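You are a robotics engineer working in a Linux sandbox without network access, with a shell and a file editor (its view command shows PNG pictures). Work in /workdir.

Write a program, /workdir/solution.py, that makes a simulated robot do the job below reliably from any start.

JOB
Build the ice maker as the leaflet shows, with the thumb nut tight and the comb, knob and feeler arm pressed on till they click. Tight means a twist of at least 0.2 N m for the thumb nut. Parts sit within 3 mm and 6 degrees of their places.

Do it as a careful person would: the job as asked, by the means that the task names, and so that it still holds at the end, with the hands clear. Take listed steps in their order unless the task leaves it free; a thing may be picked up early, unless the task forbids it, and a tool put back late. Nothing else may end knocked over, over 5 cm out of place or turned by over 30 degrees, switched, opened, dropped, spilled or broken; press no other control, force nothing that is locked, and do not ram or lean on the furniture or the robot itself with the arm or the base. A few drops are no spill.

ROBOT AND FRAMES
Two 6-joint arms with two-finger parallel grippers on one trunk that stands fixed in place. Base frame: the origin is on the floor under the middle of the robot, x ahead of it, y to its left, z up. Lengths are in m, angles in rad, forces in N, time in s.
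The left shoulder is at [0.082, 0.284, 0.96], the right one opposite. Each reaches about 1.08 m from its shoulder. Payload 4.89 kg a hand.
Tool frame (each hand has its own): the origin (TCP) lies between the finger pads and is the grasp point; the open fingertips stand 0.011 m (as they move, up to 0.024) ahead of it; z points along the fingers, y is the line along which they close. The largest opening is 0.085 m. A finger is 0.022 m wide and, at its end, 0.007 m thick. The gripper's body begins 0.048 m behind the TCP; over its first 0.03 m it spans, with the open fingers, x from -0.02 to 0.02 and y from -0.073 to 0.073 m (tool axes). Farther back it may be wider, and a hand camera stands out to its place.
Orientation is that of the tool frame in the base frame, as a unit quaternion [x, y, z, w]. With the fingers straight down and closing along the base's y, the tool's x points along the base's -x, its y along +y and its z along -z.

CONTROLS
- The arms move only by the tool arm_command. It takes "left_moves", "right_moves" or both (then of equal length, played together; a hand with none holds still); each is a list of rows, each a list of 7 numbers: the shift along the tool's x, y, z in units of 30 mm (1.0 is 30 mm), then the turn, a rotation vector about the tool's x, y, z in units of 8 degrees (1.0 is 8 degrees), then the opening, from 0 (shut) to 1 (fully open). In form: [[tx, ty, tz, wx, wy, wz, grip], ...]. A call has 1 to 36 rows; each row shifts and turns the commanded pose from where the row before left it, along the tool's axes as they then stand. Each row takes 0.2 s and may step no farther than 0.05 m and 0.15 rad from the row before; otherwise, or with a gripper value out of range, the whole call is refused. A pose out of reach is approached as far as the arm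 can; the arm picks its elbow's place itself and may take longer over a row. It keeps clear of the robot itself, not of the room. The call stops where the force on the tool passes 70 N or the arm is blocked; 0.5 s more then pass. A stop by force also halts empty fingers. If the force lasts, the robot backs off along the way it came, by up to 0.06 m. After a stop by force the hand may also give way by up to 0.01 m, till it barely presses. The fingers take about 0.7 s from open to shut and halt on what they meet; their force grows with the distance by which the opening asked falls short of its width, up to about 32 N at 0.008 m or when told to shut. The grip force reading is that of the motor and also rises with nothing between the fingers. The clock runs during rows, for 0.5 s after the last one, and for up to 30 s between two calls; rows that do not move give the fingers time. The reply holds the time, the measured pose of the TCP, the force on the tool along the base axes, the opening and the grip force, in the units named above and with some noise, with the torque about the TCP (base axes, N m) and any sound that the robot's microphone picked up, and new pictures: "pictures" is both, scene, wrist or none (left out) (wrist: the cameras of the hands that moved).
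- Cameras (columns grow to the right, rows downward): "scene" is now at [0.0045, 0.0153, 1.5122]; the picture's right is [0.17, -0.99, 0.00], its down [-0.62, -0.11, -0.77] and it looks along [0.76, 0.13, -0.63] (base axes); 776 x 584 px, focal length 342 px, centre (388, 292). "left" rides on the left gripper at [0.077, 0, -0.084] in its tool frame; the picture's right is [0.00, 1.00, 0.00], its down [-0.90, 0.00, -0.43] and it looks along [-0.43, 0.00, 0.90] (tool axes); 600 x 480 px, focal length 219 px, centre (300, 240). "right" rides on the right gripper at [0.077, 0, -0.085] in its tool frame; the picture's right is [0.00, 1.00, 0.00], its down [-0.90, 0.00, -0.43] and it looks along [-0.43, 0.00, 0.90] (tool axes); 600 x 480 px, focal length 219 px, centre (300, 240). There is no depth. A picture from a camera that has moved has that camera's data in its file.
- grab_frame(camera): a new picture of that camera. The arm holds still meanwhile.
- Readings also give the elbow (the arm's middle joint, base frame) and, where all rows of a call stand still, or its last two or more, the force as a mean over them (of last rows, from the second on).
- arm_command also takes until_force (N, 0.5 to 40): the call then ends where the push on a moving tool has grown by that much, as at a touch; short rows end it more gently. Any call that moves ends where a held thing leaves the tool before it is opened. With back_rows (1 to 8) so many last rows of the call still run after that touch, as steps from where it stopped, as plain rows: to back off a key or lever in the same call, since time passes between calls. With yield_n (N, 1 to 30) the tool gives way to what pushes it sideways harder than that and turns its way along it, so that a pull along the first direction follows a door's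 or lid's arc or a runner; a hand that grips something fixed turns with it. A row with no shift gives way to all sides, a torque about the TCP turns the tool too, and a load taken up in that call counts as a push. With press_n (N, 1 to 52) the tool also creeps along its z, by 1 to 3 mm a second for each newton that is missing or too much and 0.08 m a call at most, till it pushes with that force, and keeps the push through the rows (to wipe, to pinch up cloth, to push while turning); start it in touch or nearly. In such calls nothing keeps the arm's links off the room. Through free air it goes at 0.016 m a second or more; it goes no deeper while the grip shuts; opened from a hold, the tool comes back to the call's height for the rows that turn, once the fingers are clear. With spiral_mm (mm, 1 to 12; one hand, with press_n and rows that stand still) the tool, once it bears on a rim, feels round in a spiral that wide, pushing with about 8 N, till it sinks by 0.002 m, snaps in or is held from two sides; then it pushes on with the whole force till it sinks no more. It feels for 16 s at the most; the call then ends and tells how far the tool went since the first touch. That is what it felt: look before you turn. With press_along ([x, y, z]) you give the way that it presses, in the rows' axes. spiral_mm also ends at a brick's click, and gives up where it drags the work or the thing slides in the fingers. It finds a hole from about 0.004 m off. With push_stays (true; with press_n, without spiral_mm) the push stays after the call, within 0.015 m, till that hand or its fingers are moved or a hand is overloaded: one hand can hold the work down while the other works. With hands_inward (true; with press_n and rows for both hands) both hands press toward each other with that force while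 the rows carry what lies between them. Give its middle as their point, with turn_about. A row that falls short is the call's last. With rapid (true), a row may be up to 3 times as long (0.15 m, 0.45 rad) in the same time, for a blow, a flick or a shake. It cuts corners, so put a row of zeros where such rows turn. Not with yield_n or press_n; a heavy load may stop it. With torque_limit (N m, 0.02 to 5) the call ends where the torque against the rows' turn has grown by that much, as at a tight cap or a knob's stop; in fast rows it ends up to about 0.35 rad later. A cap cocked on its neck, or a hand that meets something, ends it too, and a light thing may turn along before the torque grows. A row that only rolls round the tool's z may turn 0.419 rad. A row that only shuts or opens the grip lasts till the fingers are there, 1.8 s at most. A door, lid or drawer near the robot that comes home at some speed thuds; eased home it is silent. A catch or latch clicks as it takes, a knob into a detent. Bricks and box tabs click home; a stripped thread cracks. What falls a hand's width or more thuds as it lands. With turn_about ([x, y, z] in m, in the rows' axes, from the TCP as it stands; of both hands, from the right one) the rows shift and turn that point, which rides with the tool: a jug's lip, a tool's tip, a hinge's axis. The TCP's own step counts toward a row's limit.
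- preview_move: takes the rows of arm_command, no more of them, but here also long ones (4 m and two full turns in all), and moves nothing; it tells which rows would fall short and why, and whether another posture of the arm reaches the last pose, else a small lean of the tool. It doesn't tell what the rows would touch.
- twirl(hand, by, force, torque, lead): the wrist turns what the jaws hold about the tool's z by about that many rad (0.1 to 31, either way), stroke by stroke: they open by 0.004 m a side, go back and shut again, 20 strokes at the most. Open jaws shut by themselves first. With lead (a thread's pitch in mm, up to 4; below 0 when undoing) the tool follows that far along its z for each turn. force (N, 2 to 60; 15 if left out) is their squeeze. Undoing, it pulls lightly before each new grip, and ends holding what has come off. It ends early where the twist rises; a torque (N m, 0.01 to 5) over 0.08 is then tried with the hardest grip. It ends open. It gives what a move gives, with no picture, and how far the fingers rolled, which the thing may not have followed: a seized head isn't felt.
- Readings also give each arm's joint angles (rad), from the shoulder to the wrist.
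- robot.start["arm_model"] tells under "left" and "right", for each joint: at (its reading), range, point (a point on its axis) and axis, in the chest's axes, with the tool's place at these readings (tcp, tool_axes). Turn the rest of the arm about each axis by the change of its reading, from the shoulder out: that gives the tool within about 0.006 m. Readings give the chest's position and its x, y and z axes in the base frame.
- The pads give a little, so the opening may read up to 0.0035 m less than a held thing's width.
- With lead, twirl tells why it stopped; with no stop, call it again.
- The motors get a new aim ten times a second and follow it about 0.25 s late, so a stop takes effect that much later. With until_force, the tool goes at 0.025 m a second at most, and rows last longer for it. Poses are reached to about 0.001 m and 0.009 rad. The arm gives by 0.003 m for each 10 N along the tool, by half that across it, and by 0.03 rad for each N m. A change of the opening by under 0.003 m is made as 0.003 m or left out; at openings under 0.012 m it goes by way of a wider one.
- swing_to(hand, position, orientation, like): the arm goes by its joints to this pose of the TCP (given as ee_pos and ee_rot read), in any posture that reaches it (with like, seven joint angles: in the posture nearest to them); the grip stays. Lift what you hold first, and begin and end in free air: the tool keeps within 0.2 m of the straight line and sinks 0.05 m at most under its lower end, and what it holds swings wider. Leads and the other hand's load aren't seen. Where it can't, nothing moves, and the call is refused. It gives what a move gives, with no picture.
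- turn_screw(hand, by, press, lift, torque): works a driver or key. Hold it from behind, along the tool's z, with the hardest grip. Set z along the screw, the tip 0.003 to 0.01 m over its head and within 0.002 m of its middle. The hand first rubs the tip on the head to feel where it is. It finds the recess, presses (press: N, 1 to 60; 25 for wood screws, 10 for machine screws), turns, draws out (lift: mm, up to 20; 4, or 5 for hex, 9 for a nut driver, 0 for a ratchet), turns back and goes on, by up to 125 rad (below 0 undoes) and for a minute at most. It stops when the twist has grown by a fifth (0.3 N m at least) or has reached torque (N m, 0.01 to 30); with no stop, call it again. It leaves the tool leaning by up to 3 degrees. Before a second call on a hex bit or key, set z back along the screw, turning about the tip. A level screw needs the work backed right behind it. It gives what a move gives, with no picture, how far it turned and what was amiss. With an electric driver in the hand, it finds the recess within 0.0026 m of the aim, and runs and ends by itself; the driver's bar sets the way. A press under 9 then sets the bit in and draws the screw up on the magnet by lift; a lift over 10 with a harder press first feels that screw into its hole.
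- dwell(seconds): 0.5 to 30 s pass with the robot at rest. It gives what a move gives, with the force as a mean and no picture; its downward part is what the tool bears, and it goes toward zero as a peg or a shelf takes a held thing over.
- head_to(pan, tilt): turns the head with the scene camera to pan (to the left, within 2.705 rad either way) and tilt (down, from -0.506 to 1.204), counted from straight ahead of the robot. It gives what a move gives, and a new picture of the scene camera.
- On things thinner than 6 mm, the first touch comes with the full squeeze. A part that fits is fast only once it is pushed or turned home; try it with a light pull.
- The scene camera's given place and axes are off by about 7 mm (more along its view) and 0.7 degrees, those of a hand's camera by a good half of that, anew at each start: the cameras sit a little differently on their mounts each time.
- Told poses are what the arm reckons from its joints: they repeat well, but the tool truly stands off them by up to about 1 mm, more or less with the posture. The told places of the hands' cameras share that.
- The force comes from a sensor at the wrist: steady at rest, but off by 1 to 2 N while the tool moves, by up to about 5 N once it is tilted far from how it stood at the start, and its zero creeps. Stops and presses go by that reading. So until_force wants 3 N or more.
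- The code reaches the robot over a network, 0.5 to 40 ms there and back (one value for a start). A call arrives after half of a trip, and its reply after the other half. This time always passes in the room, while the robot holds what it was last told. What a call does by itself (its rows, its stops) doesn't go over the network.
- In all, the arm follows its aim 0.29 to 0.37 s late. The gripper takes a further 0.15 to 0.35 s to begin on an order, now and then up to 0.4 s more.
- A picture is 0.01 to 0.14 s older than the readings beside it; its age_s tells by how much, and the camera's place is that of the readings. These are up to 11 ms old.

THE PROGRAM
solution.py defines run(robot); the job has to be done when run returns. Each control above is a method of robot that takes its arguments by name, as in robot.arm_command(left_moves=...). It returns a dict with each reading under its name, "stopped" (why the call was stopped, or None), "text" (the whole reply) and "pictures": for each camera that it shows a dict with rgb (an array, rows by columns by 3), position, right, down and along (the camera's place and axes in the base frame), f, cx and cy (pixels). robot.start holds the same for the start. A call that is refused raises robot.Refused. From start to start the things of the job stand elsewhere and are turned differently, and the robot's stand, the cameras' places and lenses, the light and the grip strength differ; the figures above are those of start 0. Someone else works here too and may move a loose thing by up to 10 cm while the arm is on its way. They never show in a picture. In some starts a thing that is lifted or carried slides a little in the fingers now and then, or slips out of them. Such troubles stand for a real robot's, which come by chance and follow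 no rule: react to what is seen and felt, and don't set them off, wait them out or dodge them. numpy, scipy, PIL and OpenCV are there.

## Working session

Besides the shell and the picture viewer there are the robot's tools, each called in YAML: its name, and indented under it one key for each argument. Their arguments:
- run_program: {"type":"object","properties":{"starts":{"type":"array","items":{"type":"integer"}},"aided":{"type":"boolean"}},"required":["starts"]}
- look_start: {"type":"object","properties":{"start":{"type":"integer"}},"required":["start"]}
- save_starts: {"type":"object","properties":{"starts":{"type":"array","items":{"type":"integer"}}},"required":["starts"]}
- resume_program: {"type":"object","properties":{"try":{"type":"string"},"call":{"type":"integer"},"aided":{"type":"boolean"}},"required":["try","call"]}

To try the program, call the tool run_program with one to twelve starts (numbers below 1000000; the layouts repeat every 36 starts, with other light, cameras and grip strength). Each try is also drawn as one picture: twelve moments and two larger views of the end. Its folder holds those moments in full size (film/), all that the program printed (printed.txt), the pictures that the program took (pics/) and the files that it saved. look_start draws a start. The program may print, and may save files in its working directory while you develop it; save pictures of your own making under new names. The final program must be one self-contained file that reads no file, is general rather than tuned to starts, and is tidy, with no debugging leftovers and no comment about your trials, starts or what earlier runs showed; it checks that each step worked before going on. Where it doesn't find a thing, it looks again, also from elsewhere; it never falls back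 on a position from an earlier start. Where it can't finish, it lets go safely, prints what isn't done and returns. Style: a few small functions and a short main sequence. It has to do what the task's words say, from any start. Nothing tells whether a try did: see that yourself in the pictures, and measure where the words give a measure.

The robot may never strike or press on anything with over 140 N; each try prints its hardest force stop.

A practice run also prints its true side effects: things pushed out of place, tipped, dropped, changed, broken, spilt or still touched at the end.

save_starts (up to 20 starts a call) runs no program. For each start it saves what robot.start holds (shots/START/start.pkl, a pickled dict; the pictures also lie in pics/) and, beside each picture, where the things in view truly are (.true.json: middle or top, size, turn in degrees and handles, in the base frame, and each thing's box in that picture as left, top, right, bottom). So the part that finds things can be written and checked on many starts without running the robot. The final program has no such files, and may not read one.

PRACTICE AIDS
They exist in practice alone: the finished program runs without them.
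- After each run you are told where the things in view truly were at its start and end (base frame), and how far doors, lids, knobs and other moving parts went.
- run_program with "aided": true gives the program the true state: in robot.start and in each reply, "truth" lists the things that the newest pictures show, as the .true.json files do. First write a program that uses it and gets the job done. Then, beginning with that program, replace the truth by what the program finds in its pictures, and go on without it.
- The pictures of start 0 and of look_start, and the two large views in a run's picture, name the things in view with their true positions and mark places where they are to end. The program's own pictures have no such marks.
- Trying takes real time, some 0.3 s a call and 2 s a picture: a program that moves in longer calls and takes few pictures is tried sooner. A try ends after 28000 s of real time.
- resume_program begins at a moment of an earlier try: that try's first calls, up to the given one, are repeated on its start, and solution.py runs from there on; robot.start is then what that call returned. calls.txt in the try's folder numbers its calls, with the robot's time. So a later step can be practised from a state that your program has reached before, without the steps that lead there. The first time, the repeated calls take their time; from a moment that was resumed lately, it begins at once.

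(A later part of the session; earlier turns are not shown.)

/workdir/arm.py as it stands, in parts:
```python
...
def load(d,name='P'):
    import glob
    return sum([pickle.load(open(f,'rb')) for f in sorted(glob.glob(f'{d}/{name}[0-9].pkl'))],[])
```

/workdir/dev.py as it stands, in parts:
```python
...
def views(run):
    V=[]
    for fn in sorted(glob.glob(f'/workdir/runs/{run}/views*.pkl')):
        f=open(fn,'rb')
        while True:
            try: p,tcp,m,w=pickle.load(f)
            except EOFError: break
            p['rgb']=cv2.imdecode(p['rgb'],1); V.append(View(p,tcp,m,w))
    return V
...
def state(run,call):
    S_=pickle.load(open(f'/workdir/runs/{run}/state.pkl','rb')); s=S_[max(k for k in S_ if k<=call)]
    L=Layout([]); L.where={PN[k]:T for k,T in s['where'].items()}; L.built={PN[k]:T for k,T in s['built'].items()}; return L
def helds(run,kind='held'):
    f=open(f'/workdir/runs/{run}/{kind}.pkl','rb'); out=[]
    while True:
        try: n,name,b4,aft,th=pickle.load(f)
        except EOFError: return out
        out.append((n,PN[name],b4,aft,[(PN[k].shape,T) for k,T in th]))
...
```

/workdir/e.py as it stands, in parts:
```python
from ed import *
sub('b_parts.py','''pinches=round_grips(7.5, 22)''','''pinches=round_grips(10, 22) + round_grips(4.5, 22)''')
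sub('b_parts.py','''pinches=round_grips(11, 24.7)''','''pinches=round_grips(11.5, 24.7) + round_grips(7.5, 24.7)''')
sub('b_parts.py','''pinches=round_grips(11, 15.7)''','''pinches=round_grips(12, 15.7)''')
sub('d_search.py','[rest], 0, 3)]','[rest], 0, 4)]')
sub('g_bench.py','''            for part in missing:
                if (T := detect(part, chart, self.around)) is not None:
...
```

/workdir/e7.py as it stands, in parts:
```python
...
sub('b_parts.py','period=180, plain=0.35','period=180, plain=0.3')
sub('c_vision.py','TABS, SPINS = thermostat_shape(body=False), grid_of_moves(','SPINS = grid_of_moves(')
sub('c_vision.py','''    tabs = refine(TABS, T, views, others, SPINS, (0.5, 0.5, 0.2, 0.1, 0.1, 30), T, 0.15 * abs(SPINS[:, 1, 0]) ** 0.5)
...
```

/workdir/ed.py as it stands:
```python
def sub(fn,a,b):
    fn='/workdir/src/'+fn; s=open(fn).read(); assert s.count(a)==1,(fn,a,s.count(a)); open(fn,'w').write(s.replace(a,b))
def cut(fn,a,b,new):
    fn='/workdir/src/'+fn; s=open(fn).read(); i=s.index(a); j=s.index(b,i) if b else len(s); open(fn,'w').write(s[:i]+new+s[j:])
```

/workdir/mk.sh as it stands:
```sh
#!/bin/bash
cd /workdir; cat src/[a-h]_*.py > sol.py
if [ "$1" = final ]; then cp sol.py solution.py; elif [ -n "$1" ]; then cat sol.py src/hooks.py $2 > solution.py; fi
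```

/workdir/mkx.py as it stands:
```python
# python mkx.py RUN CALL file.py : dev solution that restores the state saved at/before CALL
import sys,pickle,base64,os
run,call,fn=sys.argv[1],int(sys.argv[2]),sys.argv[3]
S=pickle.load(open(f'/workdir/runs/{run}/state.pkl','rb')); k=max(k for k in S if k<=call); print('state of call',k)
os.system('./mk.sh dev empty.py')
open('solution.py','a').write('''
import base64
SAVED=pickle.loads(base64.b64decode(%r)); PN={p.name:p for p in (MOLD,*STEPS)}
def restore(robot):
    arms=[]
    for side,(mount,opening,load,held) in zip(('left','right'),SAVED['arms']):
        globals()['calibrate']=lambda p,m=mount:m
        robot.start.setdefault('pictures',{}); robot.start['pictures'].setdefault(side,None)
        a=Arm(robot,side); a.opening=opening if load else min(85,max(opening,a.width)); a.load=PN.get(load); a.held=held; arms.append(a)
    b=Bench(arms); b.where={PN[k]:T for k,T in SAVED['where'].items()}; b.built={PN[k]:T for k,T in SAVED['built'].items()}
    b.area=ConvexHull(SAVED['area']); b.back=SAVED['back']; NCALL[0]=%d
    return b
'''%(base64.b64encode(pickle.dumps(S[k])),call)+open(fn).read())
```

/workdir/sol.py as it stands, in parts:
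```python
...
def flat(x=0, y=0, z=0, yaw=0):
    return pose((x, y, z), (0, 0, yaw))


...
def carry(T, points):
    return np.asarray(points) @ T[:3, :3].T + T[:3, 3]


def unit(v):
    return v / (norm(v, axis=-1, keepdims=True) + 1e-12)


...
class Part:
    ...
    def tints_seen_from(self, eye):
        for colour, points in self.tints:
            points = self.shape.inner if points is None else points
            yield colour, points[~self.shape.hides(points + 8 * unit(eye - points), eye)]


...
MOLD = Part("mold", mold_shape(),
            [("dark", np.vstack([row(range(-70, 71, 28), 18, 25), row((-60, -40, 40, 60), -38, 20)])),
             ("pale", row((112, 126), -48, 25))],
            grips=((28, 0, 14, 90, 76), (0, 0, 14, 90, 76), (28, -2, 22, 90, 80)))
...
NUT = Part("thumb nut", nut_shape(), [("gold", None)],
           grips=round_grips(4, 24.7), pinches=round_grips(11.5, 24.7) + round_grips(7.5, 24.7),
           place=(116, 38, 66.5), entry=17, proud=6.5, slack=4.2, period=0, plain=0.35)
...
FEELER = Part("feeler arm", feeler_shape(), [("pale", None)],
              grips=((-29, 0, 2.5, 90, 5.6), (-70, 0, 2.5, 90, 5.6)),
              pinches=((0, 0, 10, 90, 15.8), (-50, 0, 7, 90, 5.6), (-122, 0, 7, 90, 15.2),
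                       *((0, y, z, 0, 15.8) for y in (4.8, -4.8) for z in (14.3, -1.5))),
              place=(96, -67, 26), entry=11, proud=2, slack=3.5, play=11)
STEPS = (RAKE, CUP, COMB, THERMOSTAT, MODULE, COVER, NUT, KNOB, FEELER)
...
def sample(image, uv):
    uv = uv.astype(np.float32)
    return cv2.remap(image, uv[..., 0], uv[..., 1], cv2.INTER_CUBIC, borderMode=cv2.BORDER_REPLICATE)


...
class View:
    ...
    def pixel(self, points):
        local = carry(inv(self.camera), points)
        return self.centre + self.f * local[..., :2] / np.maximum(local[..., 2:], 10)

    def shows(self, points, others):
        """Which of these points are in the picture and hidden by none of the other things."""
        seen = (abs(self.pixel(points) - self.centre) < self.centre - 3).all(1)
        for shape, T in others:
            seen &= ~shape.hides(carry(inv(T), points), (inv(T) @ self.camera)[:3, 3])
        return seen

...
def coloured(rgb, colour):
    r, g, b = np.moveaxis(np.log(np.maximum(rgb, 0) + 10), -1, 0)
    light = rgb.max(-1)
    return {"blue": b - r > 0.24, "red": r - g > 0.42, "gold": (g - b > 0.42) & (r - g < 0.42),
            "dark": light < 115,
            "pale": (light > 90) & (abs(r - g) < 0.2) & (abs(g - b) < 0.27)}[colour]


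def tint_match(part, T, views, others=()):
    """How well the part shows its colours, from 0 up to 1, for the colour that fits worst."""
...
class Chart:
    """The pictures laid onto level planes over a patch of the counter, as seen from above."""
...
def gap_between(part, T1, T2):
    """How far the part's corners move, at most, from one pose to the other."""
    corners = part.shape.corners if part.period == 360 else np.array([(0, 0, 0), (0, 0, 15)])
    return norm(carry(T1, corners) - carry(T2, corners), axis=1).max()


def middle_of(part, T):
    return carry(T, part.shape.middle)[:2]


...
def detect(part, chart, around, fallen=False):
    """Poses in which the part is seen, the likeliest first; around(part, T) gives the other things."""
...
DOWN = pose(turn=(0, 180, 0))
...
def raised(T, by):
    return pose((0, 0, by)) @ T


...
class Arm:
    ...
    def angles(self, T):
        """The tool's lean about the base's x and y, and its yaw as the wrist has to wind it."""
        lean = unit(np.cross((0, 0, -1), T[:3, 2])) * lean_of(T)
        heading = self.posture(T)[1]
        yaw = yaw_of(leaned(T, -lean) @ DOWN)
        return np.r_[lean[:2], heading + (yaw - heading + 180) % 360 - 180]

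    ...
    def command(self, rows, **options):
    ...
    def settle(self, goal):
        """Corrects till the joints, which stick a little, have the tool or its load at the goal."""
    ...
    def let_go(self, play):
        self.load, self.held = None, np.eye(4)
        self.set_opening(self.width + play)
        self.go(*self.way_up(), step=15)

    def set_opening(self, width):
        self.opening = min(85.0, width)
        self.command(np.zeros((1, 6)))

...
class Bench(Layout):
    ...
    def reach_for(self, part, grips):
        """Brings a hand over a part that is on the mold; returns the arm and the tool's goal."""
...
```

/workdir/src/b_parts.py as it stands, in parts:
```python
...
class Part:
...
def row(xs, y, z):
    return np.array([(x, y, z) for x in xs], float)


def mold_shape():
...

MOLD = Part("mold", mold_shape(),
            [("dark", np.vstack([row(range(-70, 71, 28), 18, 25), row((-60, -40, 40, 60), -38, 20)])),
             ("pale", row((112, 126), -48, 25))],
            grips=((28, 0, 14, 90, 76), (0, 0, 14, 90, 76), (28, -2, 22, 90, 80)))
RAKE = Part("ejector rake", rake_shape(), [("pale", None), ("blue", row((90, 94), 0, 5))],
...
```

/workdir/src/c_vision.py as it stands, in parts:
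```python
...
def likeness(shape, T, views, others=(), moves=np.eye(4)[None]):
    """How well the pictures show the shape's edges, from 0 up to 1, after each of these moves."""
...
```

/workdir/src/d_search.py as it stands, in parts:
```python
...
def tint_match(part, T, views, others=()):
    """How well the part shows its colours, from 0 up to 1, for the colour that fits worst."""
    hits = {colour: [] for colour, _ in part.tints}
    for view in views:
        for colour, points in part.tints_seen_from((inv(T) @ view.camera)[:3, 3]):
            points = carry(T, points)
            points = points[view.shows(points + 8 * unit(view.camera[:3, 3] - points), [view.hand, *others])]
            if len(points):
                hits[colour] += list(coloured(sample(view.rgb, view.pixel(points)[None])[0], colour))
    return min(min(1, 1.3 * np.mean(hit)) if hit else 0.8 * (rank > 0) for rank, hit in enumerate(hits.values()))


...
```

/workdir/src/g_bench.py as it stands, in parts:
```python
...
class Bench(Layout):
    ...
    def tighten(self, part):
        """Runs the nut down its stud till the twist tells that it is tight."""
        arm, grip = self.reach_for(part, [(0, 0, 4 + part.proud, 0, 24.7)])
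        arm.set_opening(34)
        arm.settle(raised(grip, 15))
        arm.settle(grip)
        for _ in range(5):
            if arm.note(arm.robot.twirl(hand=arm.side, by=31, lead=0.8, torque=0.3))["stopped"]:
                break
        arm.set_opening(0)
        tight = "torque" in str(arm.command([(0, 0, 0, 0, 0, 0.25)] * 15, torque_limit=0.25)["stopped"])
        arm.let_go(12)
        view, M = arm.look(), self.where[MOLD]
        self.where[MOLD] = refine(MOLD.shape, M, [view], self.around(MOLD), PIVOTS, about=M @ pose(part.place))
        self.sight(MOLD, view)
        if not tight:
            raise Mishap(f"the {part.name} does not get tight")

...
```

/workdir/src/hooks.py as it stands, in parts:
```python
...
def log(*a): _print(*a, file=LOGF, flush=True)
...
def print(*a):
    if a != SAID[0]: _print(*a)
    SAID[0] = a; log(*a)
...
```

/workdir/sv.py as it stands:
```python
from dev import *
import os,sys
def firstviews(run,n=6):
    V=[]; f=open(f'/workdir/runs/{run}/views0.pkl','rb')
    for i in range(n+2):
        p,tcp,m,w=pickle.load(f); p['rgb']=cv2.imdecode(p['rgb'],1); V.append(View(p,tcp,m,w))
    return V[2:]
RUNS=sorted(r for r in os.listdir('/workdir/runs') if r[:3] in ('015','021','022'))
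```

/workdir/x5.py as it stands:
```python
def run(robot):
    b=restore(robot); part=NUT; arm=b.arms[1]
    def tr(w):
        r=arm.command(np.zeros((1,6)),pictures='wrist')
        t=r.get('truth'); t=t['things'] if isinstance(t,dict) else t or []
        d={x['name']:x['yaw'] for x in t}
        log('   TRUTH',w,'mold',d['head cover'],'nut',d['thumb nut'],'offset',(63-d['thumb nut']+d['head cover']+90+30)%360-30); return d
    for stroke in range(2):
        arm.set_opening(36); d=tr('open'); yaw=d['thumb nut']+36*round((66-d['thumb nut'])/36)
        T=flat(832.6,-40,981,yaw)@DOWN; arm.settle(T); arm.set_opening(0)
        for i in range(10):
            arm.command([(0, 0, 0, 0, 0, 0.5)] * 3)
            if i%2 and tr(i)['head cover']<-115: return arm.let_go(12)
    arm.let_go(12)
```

resume_program:
  try: "040_start117"
  call: 229
  aided: true

```text
start 117: the program crashed; ended at 568 s after 2 calls; force stops 0; side effects: none; picture: runs/042_start117/film.png
truly, at the start (base frame, m): ejector rake middle [0.673, 0.253, 0.9], turned -91.0 degrees; fill cup middle [0.782, 0.272, 0.908], turned 27.0 degrees; mold thermostat middle [0.897, 0.378, 0.893], turned 135.0 degrees; drive module middle [0.827, -0.15, 0.91], turned -72.0 degrees; head cover middle [0.736, -0.308, 0.905], turned -89.0 degrees; stripper comb middle [0.706, 0.483, 0.893], turned 134.0 degrees; thumb nut middle [0.896, -0.133, 0.893], turned 56.0 degrees; size knob middle [0.674, -0.086, 0.892], turned -143.0 degrees; feeler arm middle [0.717, 0.053, 0.894], turned -82.0 degrees; ice mold middle [0.824, 0.07, 0.926], turned -90.0 degrees
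truly, at the end (base frame, m): ejector rake middle [0.795, 0.07, 0.934], turned -90.0 degrees; fill cup middle [0.794, 0.171, 0.928], turned -90.0 degrees; drive module middle [0.799, -0.039, 0.936], turned -90.0 degrees; head cover middle [0.794, -0.039, 0.931], turned -90.0 degrees; stripper comb middle [0.768, 0.076, 0.922], turned -90.0 degrees; thumb nut middle [0.833, -0.04, 0.96], turned 66.0 degrees; size knob middle [0.674, -0.086, 0.892], turned -143.0 degrees; feeler arm middle [0.679, 0.041, 0.894], turned -83.0 degrees; ice mold middle [0.784, 0.061, 0.926], turned -90.0 degrees; leaflet middle [1.066, 0.069, 1.018], turned -95.0 degrees; snake plant middle [1.11, -0.3, 1.135], turned 90.0 degrees; bread roll middle [0.92, 0.51, 0.908]
Traceback (most recent call last):
  File "solution.py", line 1526, in run
    arm.set_opening(36); d=tr('open'); yaw=d['thumb nut']+36*round((66-d['thumb nut'])/36)
                           ~~^^^^^^^^
  File "solution.py", line 1523, in tr
    d={x['name']:x['yaw'] for x in t}
                 ~^^^^^^^
KeyError: 'yaw'
```

```bash
cd /workdir && cat runs/042_start117/log.txt | cut -c1-160
```

```text
    -1 l 566.2 [ 520.1  479.9 1082.1] [ 0.2 -0.  -0.1] w14.0/0 F [-0.4  0.4  0.8] T [-0.08, -0.06, 0.0]  
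    0 r 566.2 [833.3 -39.9 978.6] [ 0.6 -0.1 54.5] w36.4/0 F [ 0.  -0.2  0.3] T [0.03, 0.0, 0.02]  
    219 r 567.1 [833.3 -39.9 978.6] [ 0.6 -0.1 54.5] w36.4/0 F [ 0.3 -0.1  0.3] T [0.02, 0.04, 0.03]  
    220 r 567.9 [833.3 -39.9 978.6] [ 0.6 -0.1 54.5] w36.4/0 F [ 0.2 -0.2  0.4] T [0.04, 0.02, 0.03]  
```

```bash
cd /workdir && sed -i "s/d={x\['name'\]:x\['yaw'\] for x in t}/d={x['name']:x.get('yaw') for x in t}/" x5.py && python mkx.py 036_start117 218 x5.py
```

```text
state of call 218
```

resume_program:
  try: "040_start117"
  call: 229
  aided: true

```text
start 117: the program ran to its end; ended at 586 s after 18 calls; force stops 0; side effects: none; picture: runs/043_start117/film.png
truly, at the start (base frame, m): ejector rake middle [0.673, 0.253, 0.9], turned -91.0 degrees; fill cup middle [0.782, 0.272, 0.908], turned 27.0 degrees; mold thermostat middle [0.897, 0.378, 0.893], turned 135.0 degrees; drive module middle [0.827, -0.15, 0.91], turned -72.0 degrees; head cover middle [0.736, -0.308, 0.905], turned -89.0 degrees; stripper comb middle [0.706, 0.483, 0.893], turned 134.0 degrees; thumb nut middle [0.896, -0.133, 0.893], turned 56.0 degrees; size knob middle [0.674, -0.086, 0.892], turned -143.0 degrees; feeler arm middle [0.717, 0.053, 0.894], turned -82.0 degrees; ice mold middle [0.824, 0.07, 0.926], turned -90.0 degrees
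truly, at the end (base frame, m): ejector rake middle [0.854, 0.075, 0.934], turned -120.0 degrees; fill cup middle [0.905, 0.162, 0.928], turned -120.0 degrees; drive module middle [0.802, -0.021, 0.936], turned -120.0 degrees; head cover middle [0.798, -0.019, 0.931], turned -120.0 degrees; stripper comb middle [0.834, 0.094, 0.922], turned -120.0 degrees; thumb nut middle [0.831, -0.039, 0.96], turned 14.0 degrees; size knob middle [0.674, -0.086, 0.892], turned -143.0 degrees; feeler arm middle [0.679, 0.041, 0.894], turned -83.0 degrees; ice mold middle [0.84, 0.073, 0.926], turned -120.0 degrees; leaflet middle [1.066, 0.069, 1.018], turned -95.0 degrees; snake plant middle [1.11, -0.3, 1.135], turned 90.0 degrees; bread roll middle [0.92, 0.51, 0.908]
```

```bash
cd /workdir && cat runs/043_start117/log.txt | cut -c1-160
```

```text
    -1 l 566.2 [ 520.1  479.9 1082.1] [ 0.2 -0.  -0.1] w14.0/0 F [-0.4  0.4  0.8] T [-0.08, -0.06, 0.0]  
    0 r 566.2 [833.3 -39.9 978.6] [ 0.6 -0.1 54.5] w36.4/0 F [ 0.  -0.2  0.3] T [0.03, 0.0, 0.02]  
    219 r 567.1 [833.3 -39.9 978.6] [ 0.6 -0.1 54.5] w36.4/0 F [0.3 0.1 0.5] T [-0.02, 0.03, 0.03]  
    220 r 567.9 [833.3 -39.9 978.6] [ 0.6 -0.1 54.5] w36.4/0 F [ 0.1 -0.2  0.3] T [0.03, 0.01, 0.02]  
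   TRUTH open mold -90.0 nut 66.0 offset -3.0
    221 r 569.0 [832.2 -40.1 981. ] [ 0.2 -0.  66.2] w36.4/0 F [-0.1  0.  -0.2] T [-0.01, -0.03, 0.01]  
    222 r 570.2 [832.4 -40.2 981.2] [ 0.2 -0.  66.2] w23.7/35 F [ 1.5 -1.  -0.3] T [0.11, -0.15, -0.01]  
    223 r 571.5 [832.3 -40.1 981.2] [ 0.1 -0.1 54.5] w23.9/35 F [ 0.8 -0.3 -0.1] T [0.07, 0.05, 0.3]  
    224 r 572.7 [832.3 -40.1 981.1] [ 0.1 -0.1 43.1] w23.9/34 F [ 0.2  0.2 -0.2] T [0.2, 0.07, 0.43]  
    225 r 573.5 [832.3 -40.1 981.1] [ 0.  -0.1 42.7] w23.9/36 F [ 0.   0.6 -0.2] T [0.19, 0.11, 0.23]  
   TRUTH 1 mold -90.0 nut 46.0 offset 17.0
    226 r 574.8 [831.9 -39.9 981.1] [-0.   0.1 30.5] w24.4/35 F [-3.2 -0.9  0.3] T [0.22, 0.12, 0.27]  
    227 r 576.0 [832.  -39.9 981. ] [ 0.1  0.  18.6] w24.8/35 F [0. 0. 0.] T [-0.11, -0.08, 0.26]  
    228 r 576.9 [832.  -39.9 981. ] [ 0.1  0.1 18.5] w24.8/35 F [ 0.5  0.5 -0.3] T [-0.17, -0.11, 0.16]  
   TRUTH 3 mold -100.0 nut 35.0 offset 18.0
    229 r 578.3 [832.  -39.9 981. ] [ 0.  -0.   6.3] w24.4/35 F [0.3 0.  0. ] T [0.0, 0.05, 0.13]  
    230 r 579.5 [831.9 -39.9 981. ] [-0. -0. -5.] w23.9/35 F [-0.6 -1.  -0.3] T [0.24, -0.08, 0.4]  
    231 r 580.3 [831.8 -40.  981. ] [ 0.   0.1 -5.3] w23.9/34 F [-1.6 -1.1  0.3] T [0.22, -0.03, 0.2]  
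   TRUTH 5 mold -101.0 nut 34.0 offset 18.0
    232 r 581.6 [831.8 -39.6 981. ] [  0.    0.2 -17.2] w24.4/35 F [-0.9  0.1 -0.1] T [0.08, -0.14, 0.37]  
    233 r 582.9 [831.6 -39.4 980.9] [  0.2   0.3 -29.4] w24.4/35 F [-2.  -0.2  0.9] T [0.13, 0.04, 0.31]  
    234 r 583.7 [831.5 -39.5 980.9] [  0.2   0.3 -29.7] w24.4/35 F [-2.9 -0.3  1.3] T [0.11, 0.01, 0.16]  
   TRUTH 7 mold -120.0 nut 14.0 offset 19.0
    235 r 585.0 [832.4 -39.6 980.8] [  0.1   0.1 -29.9] w36.4/0 F [ 0.2  0.  -0.1] T [-0.01, 0.02, -0.01]  
    236 r 586.2 [ 831.9  -39.5 1009.2] [  0.1   0.1 -29.9] w36.4/0 F [ 0.2  0.1 -0.1] T [0.01, 0.03, -0.01]  
```

```bash
cd /workdir && cat > x5.py <<'E'
def run(robot):
    b=restore(robot); part=NUT; b.where.pop(FEELER,None)
    arm, grip = b.reach_for(part, [(0, 0, 7.5, 90, 24.7)])
    def tr(w):
        r=arm.command(np.zeros((1,6)),pictures='wrist')
        t=r.get('truth'); t=t['things'] if isinstance(t,dict) else t or []
        d={x['name']:x.get('yaw') for x in t}
        log('   TRUTH',w,'mold',d['head cover'],'nut',d['thumb nut'],'rel',d['thumb nut']-d['head cover']); return d
    d=tr('open'); y0=arm.angles(grip)[2]; yaw=d['thumb nut']+36*round((y0+5-d['thumb nut'])/36)
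    T=flat(*grip[:3,3],yaw)@DOWN; arm.set_opening(31); arm.settle(raised(T,18)); arm.settle(T); arm.set_opening(0)
    for i in range(3):
        arm.command([(0, 0, 0, 0, 0, 0.25)] * 2); tr(i)
    arm.let_go(6)
E
tail -n 3 runs/036_start118/calls.txt runs/036_start121/calls.txt; python mkx.py 036_start118 288 x5.py
```

```text
==> runs/036_start118/calls.txt <==
286 671.7 s arm_command
287 672.6 s arm_command
288 676.3 s arm_command

==> runs/036_start121/calls.txt <==
325 711.8 s arm_command
326 712.6 s arm_command
327 716.0 s arm_command
state of call 285
```

resume_program:
  try: "036_start118"
  call: 288
  aided: true

```text
start 118: the program ran to its end; ended at 697 s after 15 calls; force stops 0; side effects: none; picture: runs/044_start118/film.png
truly, at the start (base frame, m): ejector rake middle [0.668, 0.387, 0.9], turned -105.0 degrees; fill cup middle [0.691, 0.147, 0.908], turned 167.0 degrees; mold thermostat middle [0.686, 0.254, 0.893], turned 177.0 degrees; drive module middle [0.835, -0.127, 0.91], turned 23.0 degrees; head cover middle [0.755, -0.243, 0.905], turned -90.0 degrees; stripper comb middle [0.846, 0.339, 0.893], turned 133.0 degrees; thumb nut middle [0.706, -0.167, 0.893], turned -83.0 degrees; size knob middle [0.752, -0.123, 0.892], turned -12.0 degrees; feeler arm middle [0.696, -0.009, 0.894], turned -93.0 degrees; ice mold middle [0.824, 0.07, 0.926], turned -90.0 degrees
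truly, at the end (base frame, m): ejector rake middle [0.815, 0.074, 0.934], turned -100.0 degrees; fill cup middle [0.833, 0.173, 0.928], turned -100.0 degrees; mold thermostat middle [0.761, -0.028, 0.919], turned 80.0 degrees; drive module middle [0.8, -0.034, 0.936], turned -100.0 degrees; head cover middle [0.796, -0.035, 0.931], turned -100.0 degrees; stripper comb middle [0.79, 0.084, 0.922], turned -100.0 degrees; thumb nut middle [0.834, -0.041, 0.96], turned -100.0 degrees; size knob middle [0.788, -0.036, 0.959], turned -1.0 degrees; feeler arm middle [0.745, 0.061, 0.92], turned -100.0 degrees; ice mold middle [0.803, 0.067, 0.926], turned -100.0 degrees; leaflet middle [1.077, 0.095, 1.018], turned -91.0 degrees; snake plant middle [1.11, -0.3, 1.135], turned 90.0 degrees; bread roll middle [0.92, 0.51, 0.908]
truly, parts that move: sandwich press switch turns from -7 (shut) to 7 (open) degrees: -7 at the start, -7 to -7 on the way, -7 at the end; relay drawer slides from 0 (shut) to 110 (open) mm: 0 at the start, 0 to 0 on the way, 0 at the end; door switch drawer slides from 0 (shut) to 110 (open) mm: 0 at the start, 0 to 0 on the way, 0 at the end; union drawer slides from 0 (shut) to 110 (open) mm: 0 at the start, 0 to 0 on the way, 0 at the end; overload drawer slides from 0 (shut) to 110 (open) mm: -0 at the start, -0 to -0 on the way, -0 at the end
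```

```bash
cd /workdir && tail -n 16 runs/044_start118/log.txt | cut -c1-160;  python mkx.py 036_start121 327 x5.py
```

```text
   TRUTH open mold -94.0 nut -91.0 rel 3.0
    292 r 684.2 [ 834.4  -40.3 1007.3] [-0.1 -0.2 -3.8] w31.6/0 F [-0.4  0.7 -0.2] T [-0.13, -0.09, -0.02]  
    293 r 685.5 [ 834.6  -41.3 1001.2] [ 0.1  0.4 16.9] w31.6/0 F [-1.1  0.8 -0.1] T [-0.14, -0.16, 0.0]  
    294 r 686.6 [834.7 -41.2 982.7] [ 0.1 -0.2 16.9] w31.6/0 F [-0.6  1.3  0.1] T [-0.22, -0.11, -0.01]  
    295 r 688.1 [834.8 -41.1 982.7] [ 0.1 -0.2 16.9] w23.7/50 F [-0.9  2.5  0.4] T [-0.39, -0.04, 0.07]  
    296 r 689.2 [834.7 -41.1 982.7] [ 0.1 -0.2 13.8] w24.1/50 F [-0.4  0.7  0.2] T [-0.32, -0.11, 0.49]  
    297 r 690.1 [834.6 -41.3 982.7] [ 0.1 -0.1 13.3] w24.1/50 F [-2.1  0.5  0.8] T [0.09, -0.17, 0.21]  
   TRUTH 0 mold -94.0 nut -93.0 rel 1.0
    298 r 691.2 [834.2 -41.3 982.7] [ 0.1 -0.1  9.8] w24.1/49 F [-1.3  1.   0.1] T [-0.24, 0.0, 0.45]  
    299 r 692.1 [833.9 -41.7 982.7] [ 0.1 -0.1  9.4] w24.1/50 F [-2.4 -0.3  0.8] T [-0.21, 0.09, 0.19]  
   TRUTH 1 mold -97.0 nut -96.0 rel 1.0
    300 r 693.2 [834.4 -41.4 982.7] [-0.   0.   5.8] w24.1/50 F [-0.2  0.7 -0.2] T [-0.29, 0.02, 0.37]  
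    301 r 694.1 [834.2 -41.6 982.7] [-0.   0.   5.6] w24.1/50 F [-2.8 -1.   0.8] T [0.04, 0.0, 0.15]  
   TRUTH 2 mold -100.0 nut -100.0 rel 0.0
    302 r 695.4 [834.2 -41.6 982.7] [-0.  0.  5.] w30.0/0 F [-0.7  0.6  0. ] T [-0.11, -0.11, 0.01]  
    303 r 696.7 [ 834.4  -41.4 1008.6] [-0.  0.  5.] w30.0/0 F [-0.1  0.6 -0.4] T [-0.1, -0.02, -0.02]  
state of call 324
```

resume_program:
  try: "036_start121"
  call: 327
  aided: true

```text
start 121: the program ran to its end; ended at 736 s after 16 calls; force stops 0; side effects: none; picture: runs/045_start121/film.png
truly, at the start (base frame, m): ejector rake middle [0.67, 0.268, 0.9], turned -122.0 degrees; fill cup middle [0.717, 0.117, 0.908], turned -173.0 degrees; mold thermostat middle [0.907, 0.148, 0.893], turned -105.0 degrees; drive module middle [0.681, -0.19, 0.91], turned 95.0 degrees; head cover middle [0.709, -0.398, 0.905], turned -121.0 degrees; stripper comb middle [0.818, 0.222, 0.893], turned 170.0 degrees; thumb nut middle [0.799, -0.194, 0.893], turned -33.0 degrees; size knob middle [0.818, -0.239, 0.892], turned 80.0 degrees; feeler arm middle [0.688, -0.005, 0.894], turned -110.0 degrees; ice mold middle [0.824, -0.03, 0.926], turned -90.0 degrees
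truly, at the end (base frame, m): ejector rake middle [0.821, -0.019, 0.934], turned -94.0 degrees; fill cup middle [0.827, 0.082, 0.928], turned -93.0 degrees; mold thermostat middle [0.779, -0.126, 0.919], turned -93.0 degrees; drive module middle [0.819, -0.127, 0.936], turned -94.0 degrees; head cover middle [0.814, -0.128, 0.931], turned -93.0 degrees; stripper comb middle [0.795, -0.011, 0.922], turned -93.0 degrees; thumb nut middle [0.853, -0.13, 0.96], turned 18.0 degrees; size knob middle [0.807, -0.131, 0.959], turned 73.0 degrees; feeler arm middle [0.754, -0.038, 0.92], turned -94.0 degrees; ice mold middle [0.81, -0.026, 0.926], turned -93.0 degrees; leaflet middle [1.088, -0.062, 1.018], turned -98.0 degrees; snake plant middle [1.11, -0.4, 1.135], turned 90.0 degrees; bread roll middle [0.92, 0.41, 0.908]
truly, parts that move: sandwich press switch turns from -7 (shut) to 7 (open) degrees: -7 at the start, -7 to -7 on the way, -7 at the end; relay drawer slides from 0 (shut) to 110 (open) mm: 0 at the start, 0 to 0 on the way, 0 at the end; door switch drawer slides from 0 (shut) to 110 (open) mm: 0 at the start, 0 to 0 on the way, 0 at the end; union drawer slides from 0 (shut) to 110 (open) mm: 0 at the start, 0 to 0 on the way, 0 at the end
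```

```bash
cd /workdir && tail -n 16 runs/045_start121/log.txt | cut -c1-160
```

```text
    331 r 723.2 [ 855.3 -130.7 1008.6] [0.1 0.1 2.3] w31.3/0 F [-1.  -0.6  0. ] T [0.08, -0.16, 0.0]  
    332 r 724.2 [ 852.9 -130.  1000.7] [  0.1   0.2 -10.1] w31.3/0 F [-1.3 -0.5  0.5] T [0.07, -0.21, 0.0]  
    333 r 725.3 [ 853.8 -130.4 1000.8] [ -0.3  -0.3 -10. ] w31.3/0 F [-0.5  1.   0. ] T [-0.14, -0.11, 0.02]  
    334 r 726.3 [ 853.8 -130.1  982.4] [  0.3   0.3 -10. ] w31.3/0 F [-0.8  0.2  0. ] T [-0.03, -0.15, 0.0]  
    335 r 727.8 [ 853.8 -130.2  982.4] [  0.1   0.3 -10. ] w23.5/47 F [-1.9 -0.7  1.6] T [0.2, -0.15, 0.0]  
    336 r 728.8 [ 853.7 -130.2  982.4] [  0.2   0.3 -13. ] w24.1/47 F [-0.2 -0.9 -0.3] T [0.0, -0.05, 0.43]  
    337 r 729.7 [ 853.7 -130.3  982.4] [  0.2   0.3 -13.3] w24.1/47 F [ 0.  -0.2 -0.2] T [-0.07, -0.15, 0.31]  
   TRUTH 0 mold -87.0 nut 25.0 rel 112.0
    338 r 730.7 [ 853.4 -130.3  982.4] [  0.2   0.3 -17.2] w24.1/47 F [-0.3  0.  -0.3] T [0.04, -0.24, 0.33]  
    339 r 731.6 [ 853.2 -130.4  982.5] [  0.2   0.3 -17.5] w24.1/46 F [-1.3 -0.5 -0.4] T [0.11, -0.21, 0.23]  
   TRUTH 1 mold -90.0 nut 22.0 rel 112.0
    340 r 732.6 [ 852.9 -130.4  982.5] [  0.3   0.3 -21.1] w24.1/47 F [-2.1 -0.6  0.6] T [0.14, -0.11, 0.36]  
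    341 r 733.5 [ 852.8 -130.5  982.5] [  0.2   0.3 -21.4] w24.1/47 F [-0.9  0.1 -0.4] T [-0.15, 0.06, 0.24]  
   TRUTH 2 mold -93.0 nut 18.0 rel 111.0
    342 r 734.7 [ 853.6 -130.4  982.3] [  0.2   0.3 -21.9] w29.9/0 F [-1.   0.  -0.5] T [-0.01, -0.17, 0.0]  
    343 r 736.0 [ 853.7 -130.3 1009.6] [  0.2   0.3 -21.9] w29.9/0 F [-1.   0.4 -0.6] T [-0.06, -0.17, -0.02]  
```

```bash
cd /workdir && python - <<'E'
from ed import *
sub('g_bench.py','lead=0.8, torque=0.3)','lead=0.8, torque=0.25)')
E
./mk.sh dev empty.py; cat > m3.py <<'E'
from dev import *
import sys
ims=[]
for run in ('036_start117','036_start119','036_start121'):
    V=views(run)
    for n,part,b4,T,oth in helds(run,'sight'):
        if part is not MOLD: continue
        v=V[n]; out=[]
        for colour,points in part.tints_seen_from((inv(T)@v.camera)[:3,3]):
            P=carry(T,points); k=v.shows(P+8*unit(v.camera[:3,3]-P),[v.hand,*oth]); P=P[k]
            c=sample(v.rgb,v.pixel(P)[None])[0] if len(P) else np.zeros((0,3))
            out.append((colour,len(P),int(coloured(c,colour).sum()),points[k].tolist(),c.round().tolist()))
        t=tint_match(part,T,[v],oth)
        if t<.7: print(run,n,round(t,2),[o if o[2]<o[1] else o[:3] for o in out])
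E
python m3.py | cut -c1-330
```

```text
036_start117 29 0.0 [('dark', 0, 0), ('pale', 2, 2)]
036_start117 30 0.0 [('dark', 0, 0), ('pale', 2, 2)]
036_start117 33 0.0 [('dark', 0, 0), ('pale', 2, 2)]
036_start117 35 0.0 [('dark', 0, 0), ('pale', 2, 2)]
036_start117 61 0.65 [('dark', 2, 1, [[14.0, 18.0, 25.0], [42.0, 18.0, 25.0]], [[47.0, 50.0, 52.0], [184.0, 191.0, 196.0]]), ('pale', 0, 0)]
036_start117 62 0.65 [('dark', 2, 1, [[14.0, 18.0, 25.0], [42.0, 18.0, 25.0]], [[59.0, 62.0, 64.0], [137.0, 144.0, 148.0]]), ('pale', 0, 0)]
036_start117 66 0.0 [('dark', 0, 0), ('pale', 0, 0)]
036_start119 26 0.0 [('dark', 0, 0), ('pale', 2, 2)]
036_start119 27 0.0 [('dark', 0, 0), ('pale', 2, 2)]
036_start119 30 0.43 [('dark', 3, 1, [[-14.0, 18.0, 25.0], [14.0, 18.0, 25.0], [42.0, 18.0, 25.0]], [[83.0, 84.0, 83.0], [116.0, 118.0, 119.0], [114.0, 119.0, 119.0]]), ('pale', 2, 2)]
036_start119 31 0.0 [('dark', 0, 0), ('pale', 2, 2)]
036_start119 32 0.0 [('dark', 3, 0, [[-14.0, 18.0, 25.0], [14.0, 18.0, 25.0], [42.0, 18.0, 25.0]], [[113.0, 115.0, 115.0], [155.0, 163.0, 165.0], [160.0, 166.0, 166.0]]), ('pale', 2, 2)]
036_start119 36 0.65 [('dark', 2, 1, [[42.0, 18.0, 25.0], [70.0, 18.0, 25.0]], [[92.0, 95.0, 93.0], [136.0, 140.0, 139.0]]), ('pale', 2, 2)]
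036_start119 40 0.0 [('dark', 1, 0, [[-70.0, 18.0, 25.0]], [[114.0, 119.0, 118.0]]), ('pale', 2, 2)]
036_start119 53 0.0 [('dark', 1, 0, [[70.0, 18.0, 25.0]], [[162.0, 168.0, 165.0]]), ('pale', 0, 0)]
036_start119 60 0.0 [('dark', 0, 0), ('pale', 0, 0)]
036_start121 26 0.0 [('dark', 0, 0), ('pale', 2, 2)]
036_start121 27 0.0 [('dark', 0, 0), ('pale', 2, 2)]
036_start121 33 0.0 [('dark', 0, 0), ('pale', 2, 2)]
036_start121 35 0.0 [('dark', 0, 0), ('pale', 2, 2)]
036_start121 68 0.0 [('dark', 0, 0), ('pale', 0, 0)]
```

```bash
cd /workdir && cat sv2.py; cat mvs.py | head -40; ls runs | tr '\n' ' '
```

```text
from sv import *
items=[(r,int(r.split('start')[1])) for r in RUNS]+[(None,s) for s in STARTS]
for run,st in items[int(sys.argv[1]):int(sys.argv[2])]:
    V=firstviews(run) if run else ov(st)[0]; tr=truth(st); L=Layout([]); t0=time.time(); out=[]
    ch=Chart(V,(520,-660),(1060,700))
    for part in sorted((MOLD,*STEPS),key=lambda p:-len(p.shape.points)):
        T=detect(part,ch,L.around)
        if T is None: out.append(part.name+' NONE'); continue
        L.where[part]=T
        if part in tr:
            g=gap_between(part,T,nearest_twin(part,tr[part],T)); m=merit_of(part,T,nearest_views(V,T@pose(part.shape.middle)),L.around(part))
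            if g>4.5 or m<part.plain+.12: out.append('%s gap %.0f merit %.2f'%(part.name,g,m))
    print(st,'%.0fs'%(time.time()-t0),*out,end=' | ',flush=True)
# mover stress test of the planner
from dev import *
import sys,copy,collections
class R: start=pickle.load(open('shots/0/start.pkl','rb'))
arms=[Arm(R,s) for s in ('left','right')]
def room(L,out):
    M=L.mold_spot()
    for p in L.in_the_way(M):
        h,S_=L.relay(p,M); out.append('clear:'+p.name.split()[-1]); L.where[p]=S_
    if M is not L.where[MOLD]:
        out.append('pull'); h=[h for h in L.takes(MOLD,holds_of(MOLD,arms,LEANS)) if L.can_take(h,MOLD,M)][0]; L.where[MOLD]=M
def step(L,p,out):
    room(L,out); w=L.direct_way(p)
    if not w:
        h,S_=L.relay(p,L.where[MOLD]); out.append('relay'); L.where[p]=S_; w=L.direct_way(p)
    L.built[p]=w[1]; del L.where[p]
def clone(L):
    K=Layout(arms); K.where=dict(L.where); K.built=dict(L.built); K.area=L.area; K.back=L.back; return K
if __name__=='__main__':
  rng=np.random.default_rng(int(sys.argv[1])); tot=collections.Counter(); bad=[]
  for s in map(int,sys.argv[2:]) if sys.argv[2:] else range(36):
    L=Layout(arms); L.where=truth(s); L.mark_area(); mx=carry(L.where[MOLD],MOLD.shape.middle)[0]; room(L,[])
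    for p in STEPS:
        if p not in L.where: continue
        K=clone(L)
        for _ in range(50):
            a=rng.uniform(0,7); d=rng.uniform(40,100); T=pose((d*np.cos(a),d*np.sin(a),0))@L.where[p]; c=carry(T,p.shape.corners)
            if c[:,0].min()>mx-240 and not (c[:,0].max()>mx+115 and abs(c[:,1]-L.where[MOLD][1,3]).min()<170) and not any(clash(p.shape,T,*o,6) for o in L.around(p)): break
        K.where[p]=T; K0=clone(K); out=[]; t0=time.time()
        try: step(K,p,out); tot['ok']+=1
        except (Mishap,IndexError,TypeError) as e:
            tot['fail']+=1; print(s,p.name,T[:2,3].round(),round(yaw_of(T)),'mx',round(mx),out,repr(e)[:70],'takes',len(K.takes(p,holds_of(p,arms,LEANS))),'%.0fs'%(time.time()-t0),flush=True)
            bad.append((s,p.name,{q.name:T for q,T in K0.where.items()},{q.name:T for q,T in K0.built.items()}))
        for o in out: tot[o.split(':')[0]]+=1
        step(L,p,[])
  print(tot); pickle.dump(bad,open('data/mvbad%s.pkl'%sys.argv[1],'wb'))
002_start1 004_start2 005_start0 006_start0 007_start0 008_start0 009_start37 009_start39 009_start41 009_start42 009_start48 009_start51 009_start56 009_start60 009_start63 009_start65 009_start67 009_start70 010_start0 011_start0 012_start0 012_start2 013_start2 013_start3 013_start4 013_start5 014_start1 014_start10 014_start11 014_start3 014_start6 014_start7 014_start8 014_start9 015_start1 015_start10 015_start11 015_start12 015_start13 015_start3 015_start6 015_start7 015_start8 015_start9 016_start3 017_start3 018_start3 019_start3 020_start3 021_start14 021_start15 021_start16 021_start17 021_start18 021_start19 022_start20 022_start21 022_start22 022_start23 022_start24 022_start25 022_start26 022_start27 022_start28 022_start29 022_start30 022_start31 023_start104 023_start105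 024_start104 024_start105 025_start0 025_start19 025_start4 026_start0 026_start19 026_start27 026_start9 027_start106 027_start107 027_start108 027_start109 027_start110 027_start111 028_start1 028_start2 029_start10 029_start11 029_start12 029_start13 029_start3 029_start4 029_start5 029_start6 029_start7 029_start8 030_start112 030_start113 030_start114 030_start115 031_start108 031_start112 032_start112 033_start0 033_start27 033_start4 033_start9 034_start27 035_start0 036_start116 036_start117 036_start118 036_start119 036_start120 036_start121 037_start117 038_start117 039_start117 040_start117 041_start117 042_start117 043_start117 044_start118 045_start121 
```

```bash
cd /workdir && cat sv.py | head -20; cat > m4.py <<'E'
from dev import *
import sys
SH={p.shape:p for p in STEPS}
if sys.argv[1]=='none': MOLD.tints=[]
tm=S.tint_match
S.tint_match=lambda part,*a: tm(part,*a) if part.tints else 1
for run in ('036_start117','036_start119','036_start121'):
    V=views(run); out=[]
    for n,part,b4,T,oth in helds(run,'sight'):
        if part is not MOLD: continue
        v=V[n]
        if v.tool[2,3]<1000 : continue
        on=[(s,inv(T)@P) for s,P in oth if norm((inv(T)@P)[:3,3]-SH[s].place)<9]; off=[(s,P) for s,P in oth if norm((inv(T)@P)[:3,3]-SH[s].place)>=9]
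        around=lambda p,M: off+[(s,M@P) for s,P in on]
        mid=middle_of(MOLD,T)+(40,-50)
        f=detect(MOLD,Chart([v],mid-210,mid+210),around)
        out.append('%d:%s'%(n,'-' if not f else '%.0f'%gap_between(MOLD,f[0],T)))
    print(run,*out,flush=True)
E
export OMP_NUM_THREADS=1; (timeout 550 python m4.py none > o0.txt 2>&1 & timeout 550 python m4.py tint > o1.txt 2>&1; wait); cat o0.txt o1.txt
```

```text
from dev import *
import os,sys
def firstviews(run,n=6):
    V=[]; f=open(f'/workdir/runs/{run}/views0.pkl','rb')
    for i in range(n+2):
        p,tcp,m,w=pickle.load(f); p['rgb']=cv2.imdecode(p['rgb'],1); V.append(View(p,tcp,m,w))
    return V[2:]
RUNS=sorted(r for r in os.listdir('/workdir/runs') if r[:3] in ('015','021','022'))
036_start117 11:0 13:2 16:0 18:0 21:- 23:- 26:0 28:1 29:1 30:0 33:1 35:1 41:- 43:0 46:- 47:- 48:1 51:- 52:- 53:- 54:- 55:- 58:- 60:- 61:- 62:1 65:0 68:- 69:- 70:-
036_start119 8:0 10:0 13:0 15:0 18:- 20:0 23:0 25:0 26:0 27:0 30:0 32:0 35:0 37:0 40:- 41:- 42:- 45:- 46:- 47:- 48:- 49:- 52:- 54:- 55:- 56:- 59:- 61:0 62:- 63:0
036_start121 8:0 10:0 13:0 15:0 18:0 20:- 23:0 25:0 26:0 27:0 33:0 35:0 41:0 43:0 46:- 47:- 48:- 51:0 52:- 53:- 54:- 55:- 60:0 62:0 63:0 64:0 67:0 69:0 70:- 71:-
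036_start117 11:0 13:2 16:0 18:0 21:- 23:- 26:0 28:- 29:- 30:- 33:- 35:- 41:- 43:- 46:- 47:- 48:- 51:- 52:- 53:- 54:- 55:- 58:- 60:- 61:1 62:- 65:0 68:0 69:- 70:-
036_start119 8:0 10:0 13:- 15:0 18:0 20:- 23:0 25:0 26:- 27:- 30:- 32:- 35:- 37:- 40:- 41:- 42:- 45:- 46:- 47:- 48:- 49:0 52:- 54:- 55:- 56:- 59:0 61:- 62:- 63:-
036_start121 8:0 10:0 13:0 15:0 18:- 20:- 23:0 25:- 26:- 27:- 33:- 35:- 41:0 43:- 46:- 47:- 48:0 51:- 52:- 53:- 54:- 55:- 60:0 62:0 63:0 64:0 67:0 69:- 70:- 71:-
```

```bash
cd /workdir && python - <<'E'
from ed import *
sub('b_parts.py','''MOLD = Part("mold", mold_shape(),
            [("dark", np.vstack([row(range(-70, 71, 28), 18, 25), row((-60, -40, 40, 60), -38, 20)])),
             ("pale", row((112, 126), -48, 25))],
            grips=((28, 0, 14, 90, 76), (0, 0, 14, 90, 76), (28, -2, 22, 90, 80)))''','''MOLD = Part("mold", mold_shape(), [], grips=((28, 0, 14, 90, 76), (0, 0, 14, 90, 76), (28, -2, 22, 90, 80)))''')
sub('d_search.py' if False else 'c_vision.py','''    return min(min(1, 1.3 * np.mean(hit)) if hit else 0.8 * (rank > 0) for rank, hit in enumerate(hits.values()))''','''    shares = (1.3 * np.mean(hit) if hit else 0.8 * (rank > 0) for rank, hit in enumerate(hits.values()))
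    return min([1, *shares])''')
s=open('dev.py').read()
s=s.replace("sorted(glob.glob(f'/workdir/runs/{run}/views*.pkl'))","sorted(glob.glob(f'/workdir/runs/{run}/views*.pkl'),key=lambda f:(len(f),f))")
open('dev.py','w').write(s)
s=open('sv2.py').read()
s=s.replace("T=detect(part,ch,L.around)\n        if T is None: out.append(part.name+' NONE'); continue","F=detect(part,ch,L.around)\n        if not F: out.append(part.name+' NONE'); continue\n        T=F[0]")
open('sv2.py','w').write(s)
E
./mk.sh dev empty.py; cat > m5.py <<'E'
from dev import *
import sys,re
for run in sys.argv[1:]:
    V=views(run); out=[]; t=open(f'runs/{run}/log.txt').read(); S_=pickle.load(open(f'runs/{run}/state.pkl','rb'))
    for m in re.finditer(r'==hunt (\d+)',t):
        n=[int(x) for x in re.findall(r'  view (\d+)',t[m.end():])[:3]]; L=state(run,int(m.group(1))); T=L.where[MOLD]; mid=middle_of(MOLD,T)
        vs=[V[i] for i in n]; d=norm(np.mean([v.tool[:2,3] for v in vs],0)-mid)
        if d>150: continue
        f=detect(MOLD,Chart(vs,mid-200,mid+240),L.around)
        out.append('%d/%d/d%.0f:%s'%(n[0],len(L.built),d,'-' if not f else '%.0f(%.2f)'%(gap_between(MOLD,f[0],T),likeness(MOLD.shape,f[0],vs,L.around(MOLD,f[0])))))
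    print(run,*out,flush=True); del V
E
export OMP_NUM_THREADS=1; timeout 550 python m5.py 033_start0 033_start4 033_start9 033_start27
```

```text
Traceback (most recent call last):
  File "<stdin>", line 6, in <module>
  File "/workdir/ed.py", line 2, in sub
    fn='/workdir/src/'+fn; s=open(fn).read(); assert s.count(a)==1,(fn,a,s.count(a)); open(fn,'w').write(s.replace(a,b))
                                                     ^^^^^^^^^^^^^
AssertionError: ('/workdir/src/c_vision.py', '    return min(min(1, 1.3 * np.mean(hit)) if hit else 0.8 * (rank > 0) for rank, hit in enumerate(hits.values()))', 0)
Traceback (most recent call last):
  File "/workdir/m5.py", line 9, in <module>
    f=detect(MOLD,Chart(vs,mid-200,mid+240),L.around)
  File "/workdir/sol.py", line 712, in detect
    if possible(part, T, others) and merit_of(part, T, views, others) > part.plain:
                                     ~~~~~~~~^^^^^^^^^^^^^^^^^^^^^^^^
  File "/workdir/sol.py", line 663, in merit_of
    return likeness(part.shape, T, views, others) * (0.2 + 0.8 * tint_match(part, T, views, others))
                                                                 ~~~~~~~~~~^^^^^^^^^^^^^^^^^^^^^^^^
  File "/workdir/sol.py", line 527, in tint_match
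    return min(min(1, 1.3 * np.mean(hit)) if hit else 0.8 * (rank > 0) for rank, hit in enumerate(hits.values()))
ValueError: min() iterable argument is empty
```

```bash
cd /workdir && export OMP_NUM_THREADS=1; (timeout 560 python sv2.py 0 20 > o0.txt 2>&1 & timeout 560 python sv2.py 20 40 > o1.txt 2>&1; wait); cat o0.txt; echo; cat o1.txt
```

```text
Traceback (most recent call last):
  File "/workdir/sv2.py", line 7, in <module>
    T=detect(part,ch,L.around)
  File "/workdir/sol.py", line 712, in detect
    if possible(part, T, others) and merit_of(part, T, views, others) > part.plain:
                                     ~~~~~~~~^^^^^^^^^^^^^^^^^^^^^^^^
  File "/workdir/sol.py", line 663, in merit_of
    return likeness(part.shape, T, views, others) * (0.2 + 0.8 * tint_match(part, T, views, others))
                                                                 ~~~~~~~~~~^^^^^^^^^^^^^^^^^^^^^^^^
  File "/workdir/sol.py", line 527, in tint_match
    return min(min(1, 1.3 * np.mean(hit)) if hit else 0.8 * (rank > 0) for rank, hit in enumerate(hits.values()))
ValueError: min() iterable argument is empty

Traceback (most recent call last):
  File "/workdir/sv2.py", line 7, in <module>
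    T=detect(part,ch,L.around)
  File "/workdir/sol.py", line 712, in detect
    if possible(part, T, others) and merit_of(part, T, views, others) > part.plain:
                                     ~~~~~~~~^^^^^^^^^^^^^^^^^^^^^^^^
  File "/workdir/sol.py", line 663, in merit_of
    return likeness(part.shape, T, views, others) * (0.2 + 0.8 * tint_match(part, T, views, others))
                                                                 ~~~~~~~~~~^^^^^^^^^^^^^^^^^^^^^^^^
  File "/workdir/sol.py", line 527, in tint_match
    return min(min(1, 1.3 * np.mean(hit)) if hit else 0.8 * (rank > 0) for rank, hit in enumerate(hits.values()))
ValueError: min() iterable argument is empty
```

```bash
cd /workdir && python - <<'E'
from ed import *
sub('d_search.py','''    return min(min(1, 1.3 * np.mean(hit)) if hit else 0.8 * (rank > 0) for rank, hit in enumerate(hits.values()))''','''    shares = (1.3 * np.mean(hit) if hit else 0.8 * (rank > 0) for rank, hit in enumerate(hits.values()))
    return min([1, *shares])''')
s=open('dev.py').read()
s=s.replace("sorted(glob.glob(f'/workdir/runs/{run}/views*.pkl'))","sorted(glob.glob(f'/workdir/runs/{run}/views*.pkl'),key=lambda f:(len(f),f))")
open('dev.py','w').write(s)
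s=open('sv2.py').read()
s=s.replace("T=detect(part,ch,L.around)\n        if T is None: out.append(part.name+' NONE'); continue","F=detect(part,ch,L.around)\n        if not F: out.append(part.name+' NONE'); continue\n        T=F[0]")
open('sv2.py','w').write(s)
E
./mk.sh dev empty.py; export OMP_NUM_THREADS=1; timeout 550 python m5.py 033_start0 033_start4 033_start9 033_start27
```

```text
033_start0 17/1/d108:1(0.64) 33/2/d16:1(0.73) 41/2/d104:1(0.75) 49/2/d101:1(0.76) 57/2/d99:1(0.74) 98/5/d129:1(0.73) 120/6/d108:1(0.78) 138/7/d35:2(0.76)
033_start4 224/5/d124:0(0.69) 253/6/d105:1(0.73)
033_start9 54/5/d107:0(0.67) 80/7/d105:1(0.70)
033_start27 10/0/d35:1(0.67) 19/0/d91:1(0.73) 32/1/d145:0(0.73)
```

```bash
cd /workdir && export OMP_NUM_THREADS=1; (timeout 560 python sv2.py 0 20 > o0.txt 2>&1 & timeout 560 python sv2.py 20 40 > o1.txt 2>&1; wait); cat o0.txt; echo; cat o1.txt
```

```text
1 35s | 10 36s | 11 33s fill cup gap 1 merit 0.54 | 12 32s | 13 32s | 3 32s | 6 33s | 7 33s | 8 35s | 9 42s | 14 40s | 15 35s | 16 38s drive module gap 1 merit 0.54 | 17 35s | 18 39s | 
24 36s | 25 37s | 26 34s | 27 32s | 28 30s | 29 34s | 30 34s | 31 36s | 37 45s | 39 44s | 41 40s | 42 41s | 48 43s | 51 41s drive module gap 1 merit 0.53 | 
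```

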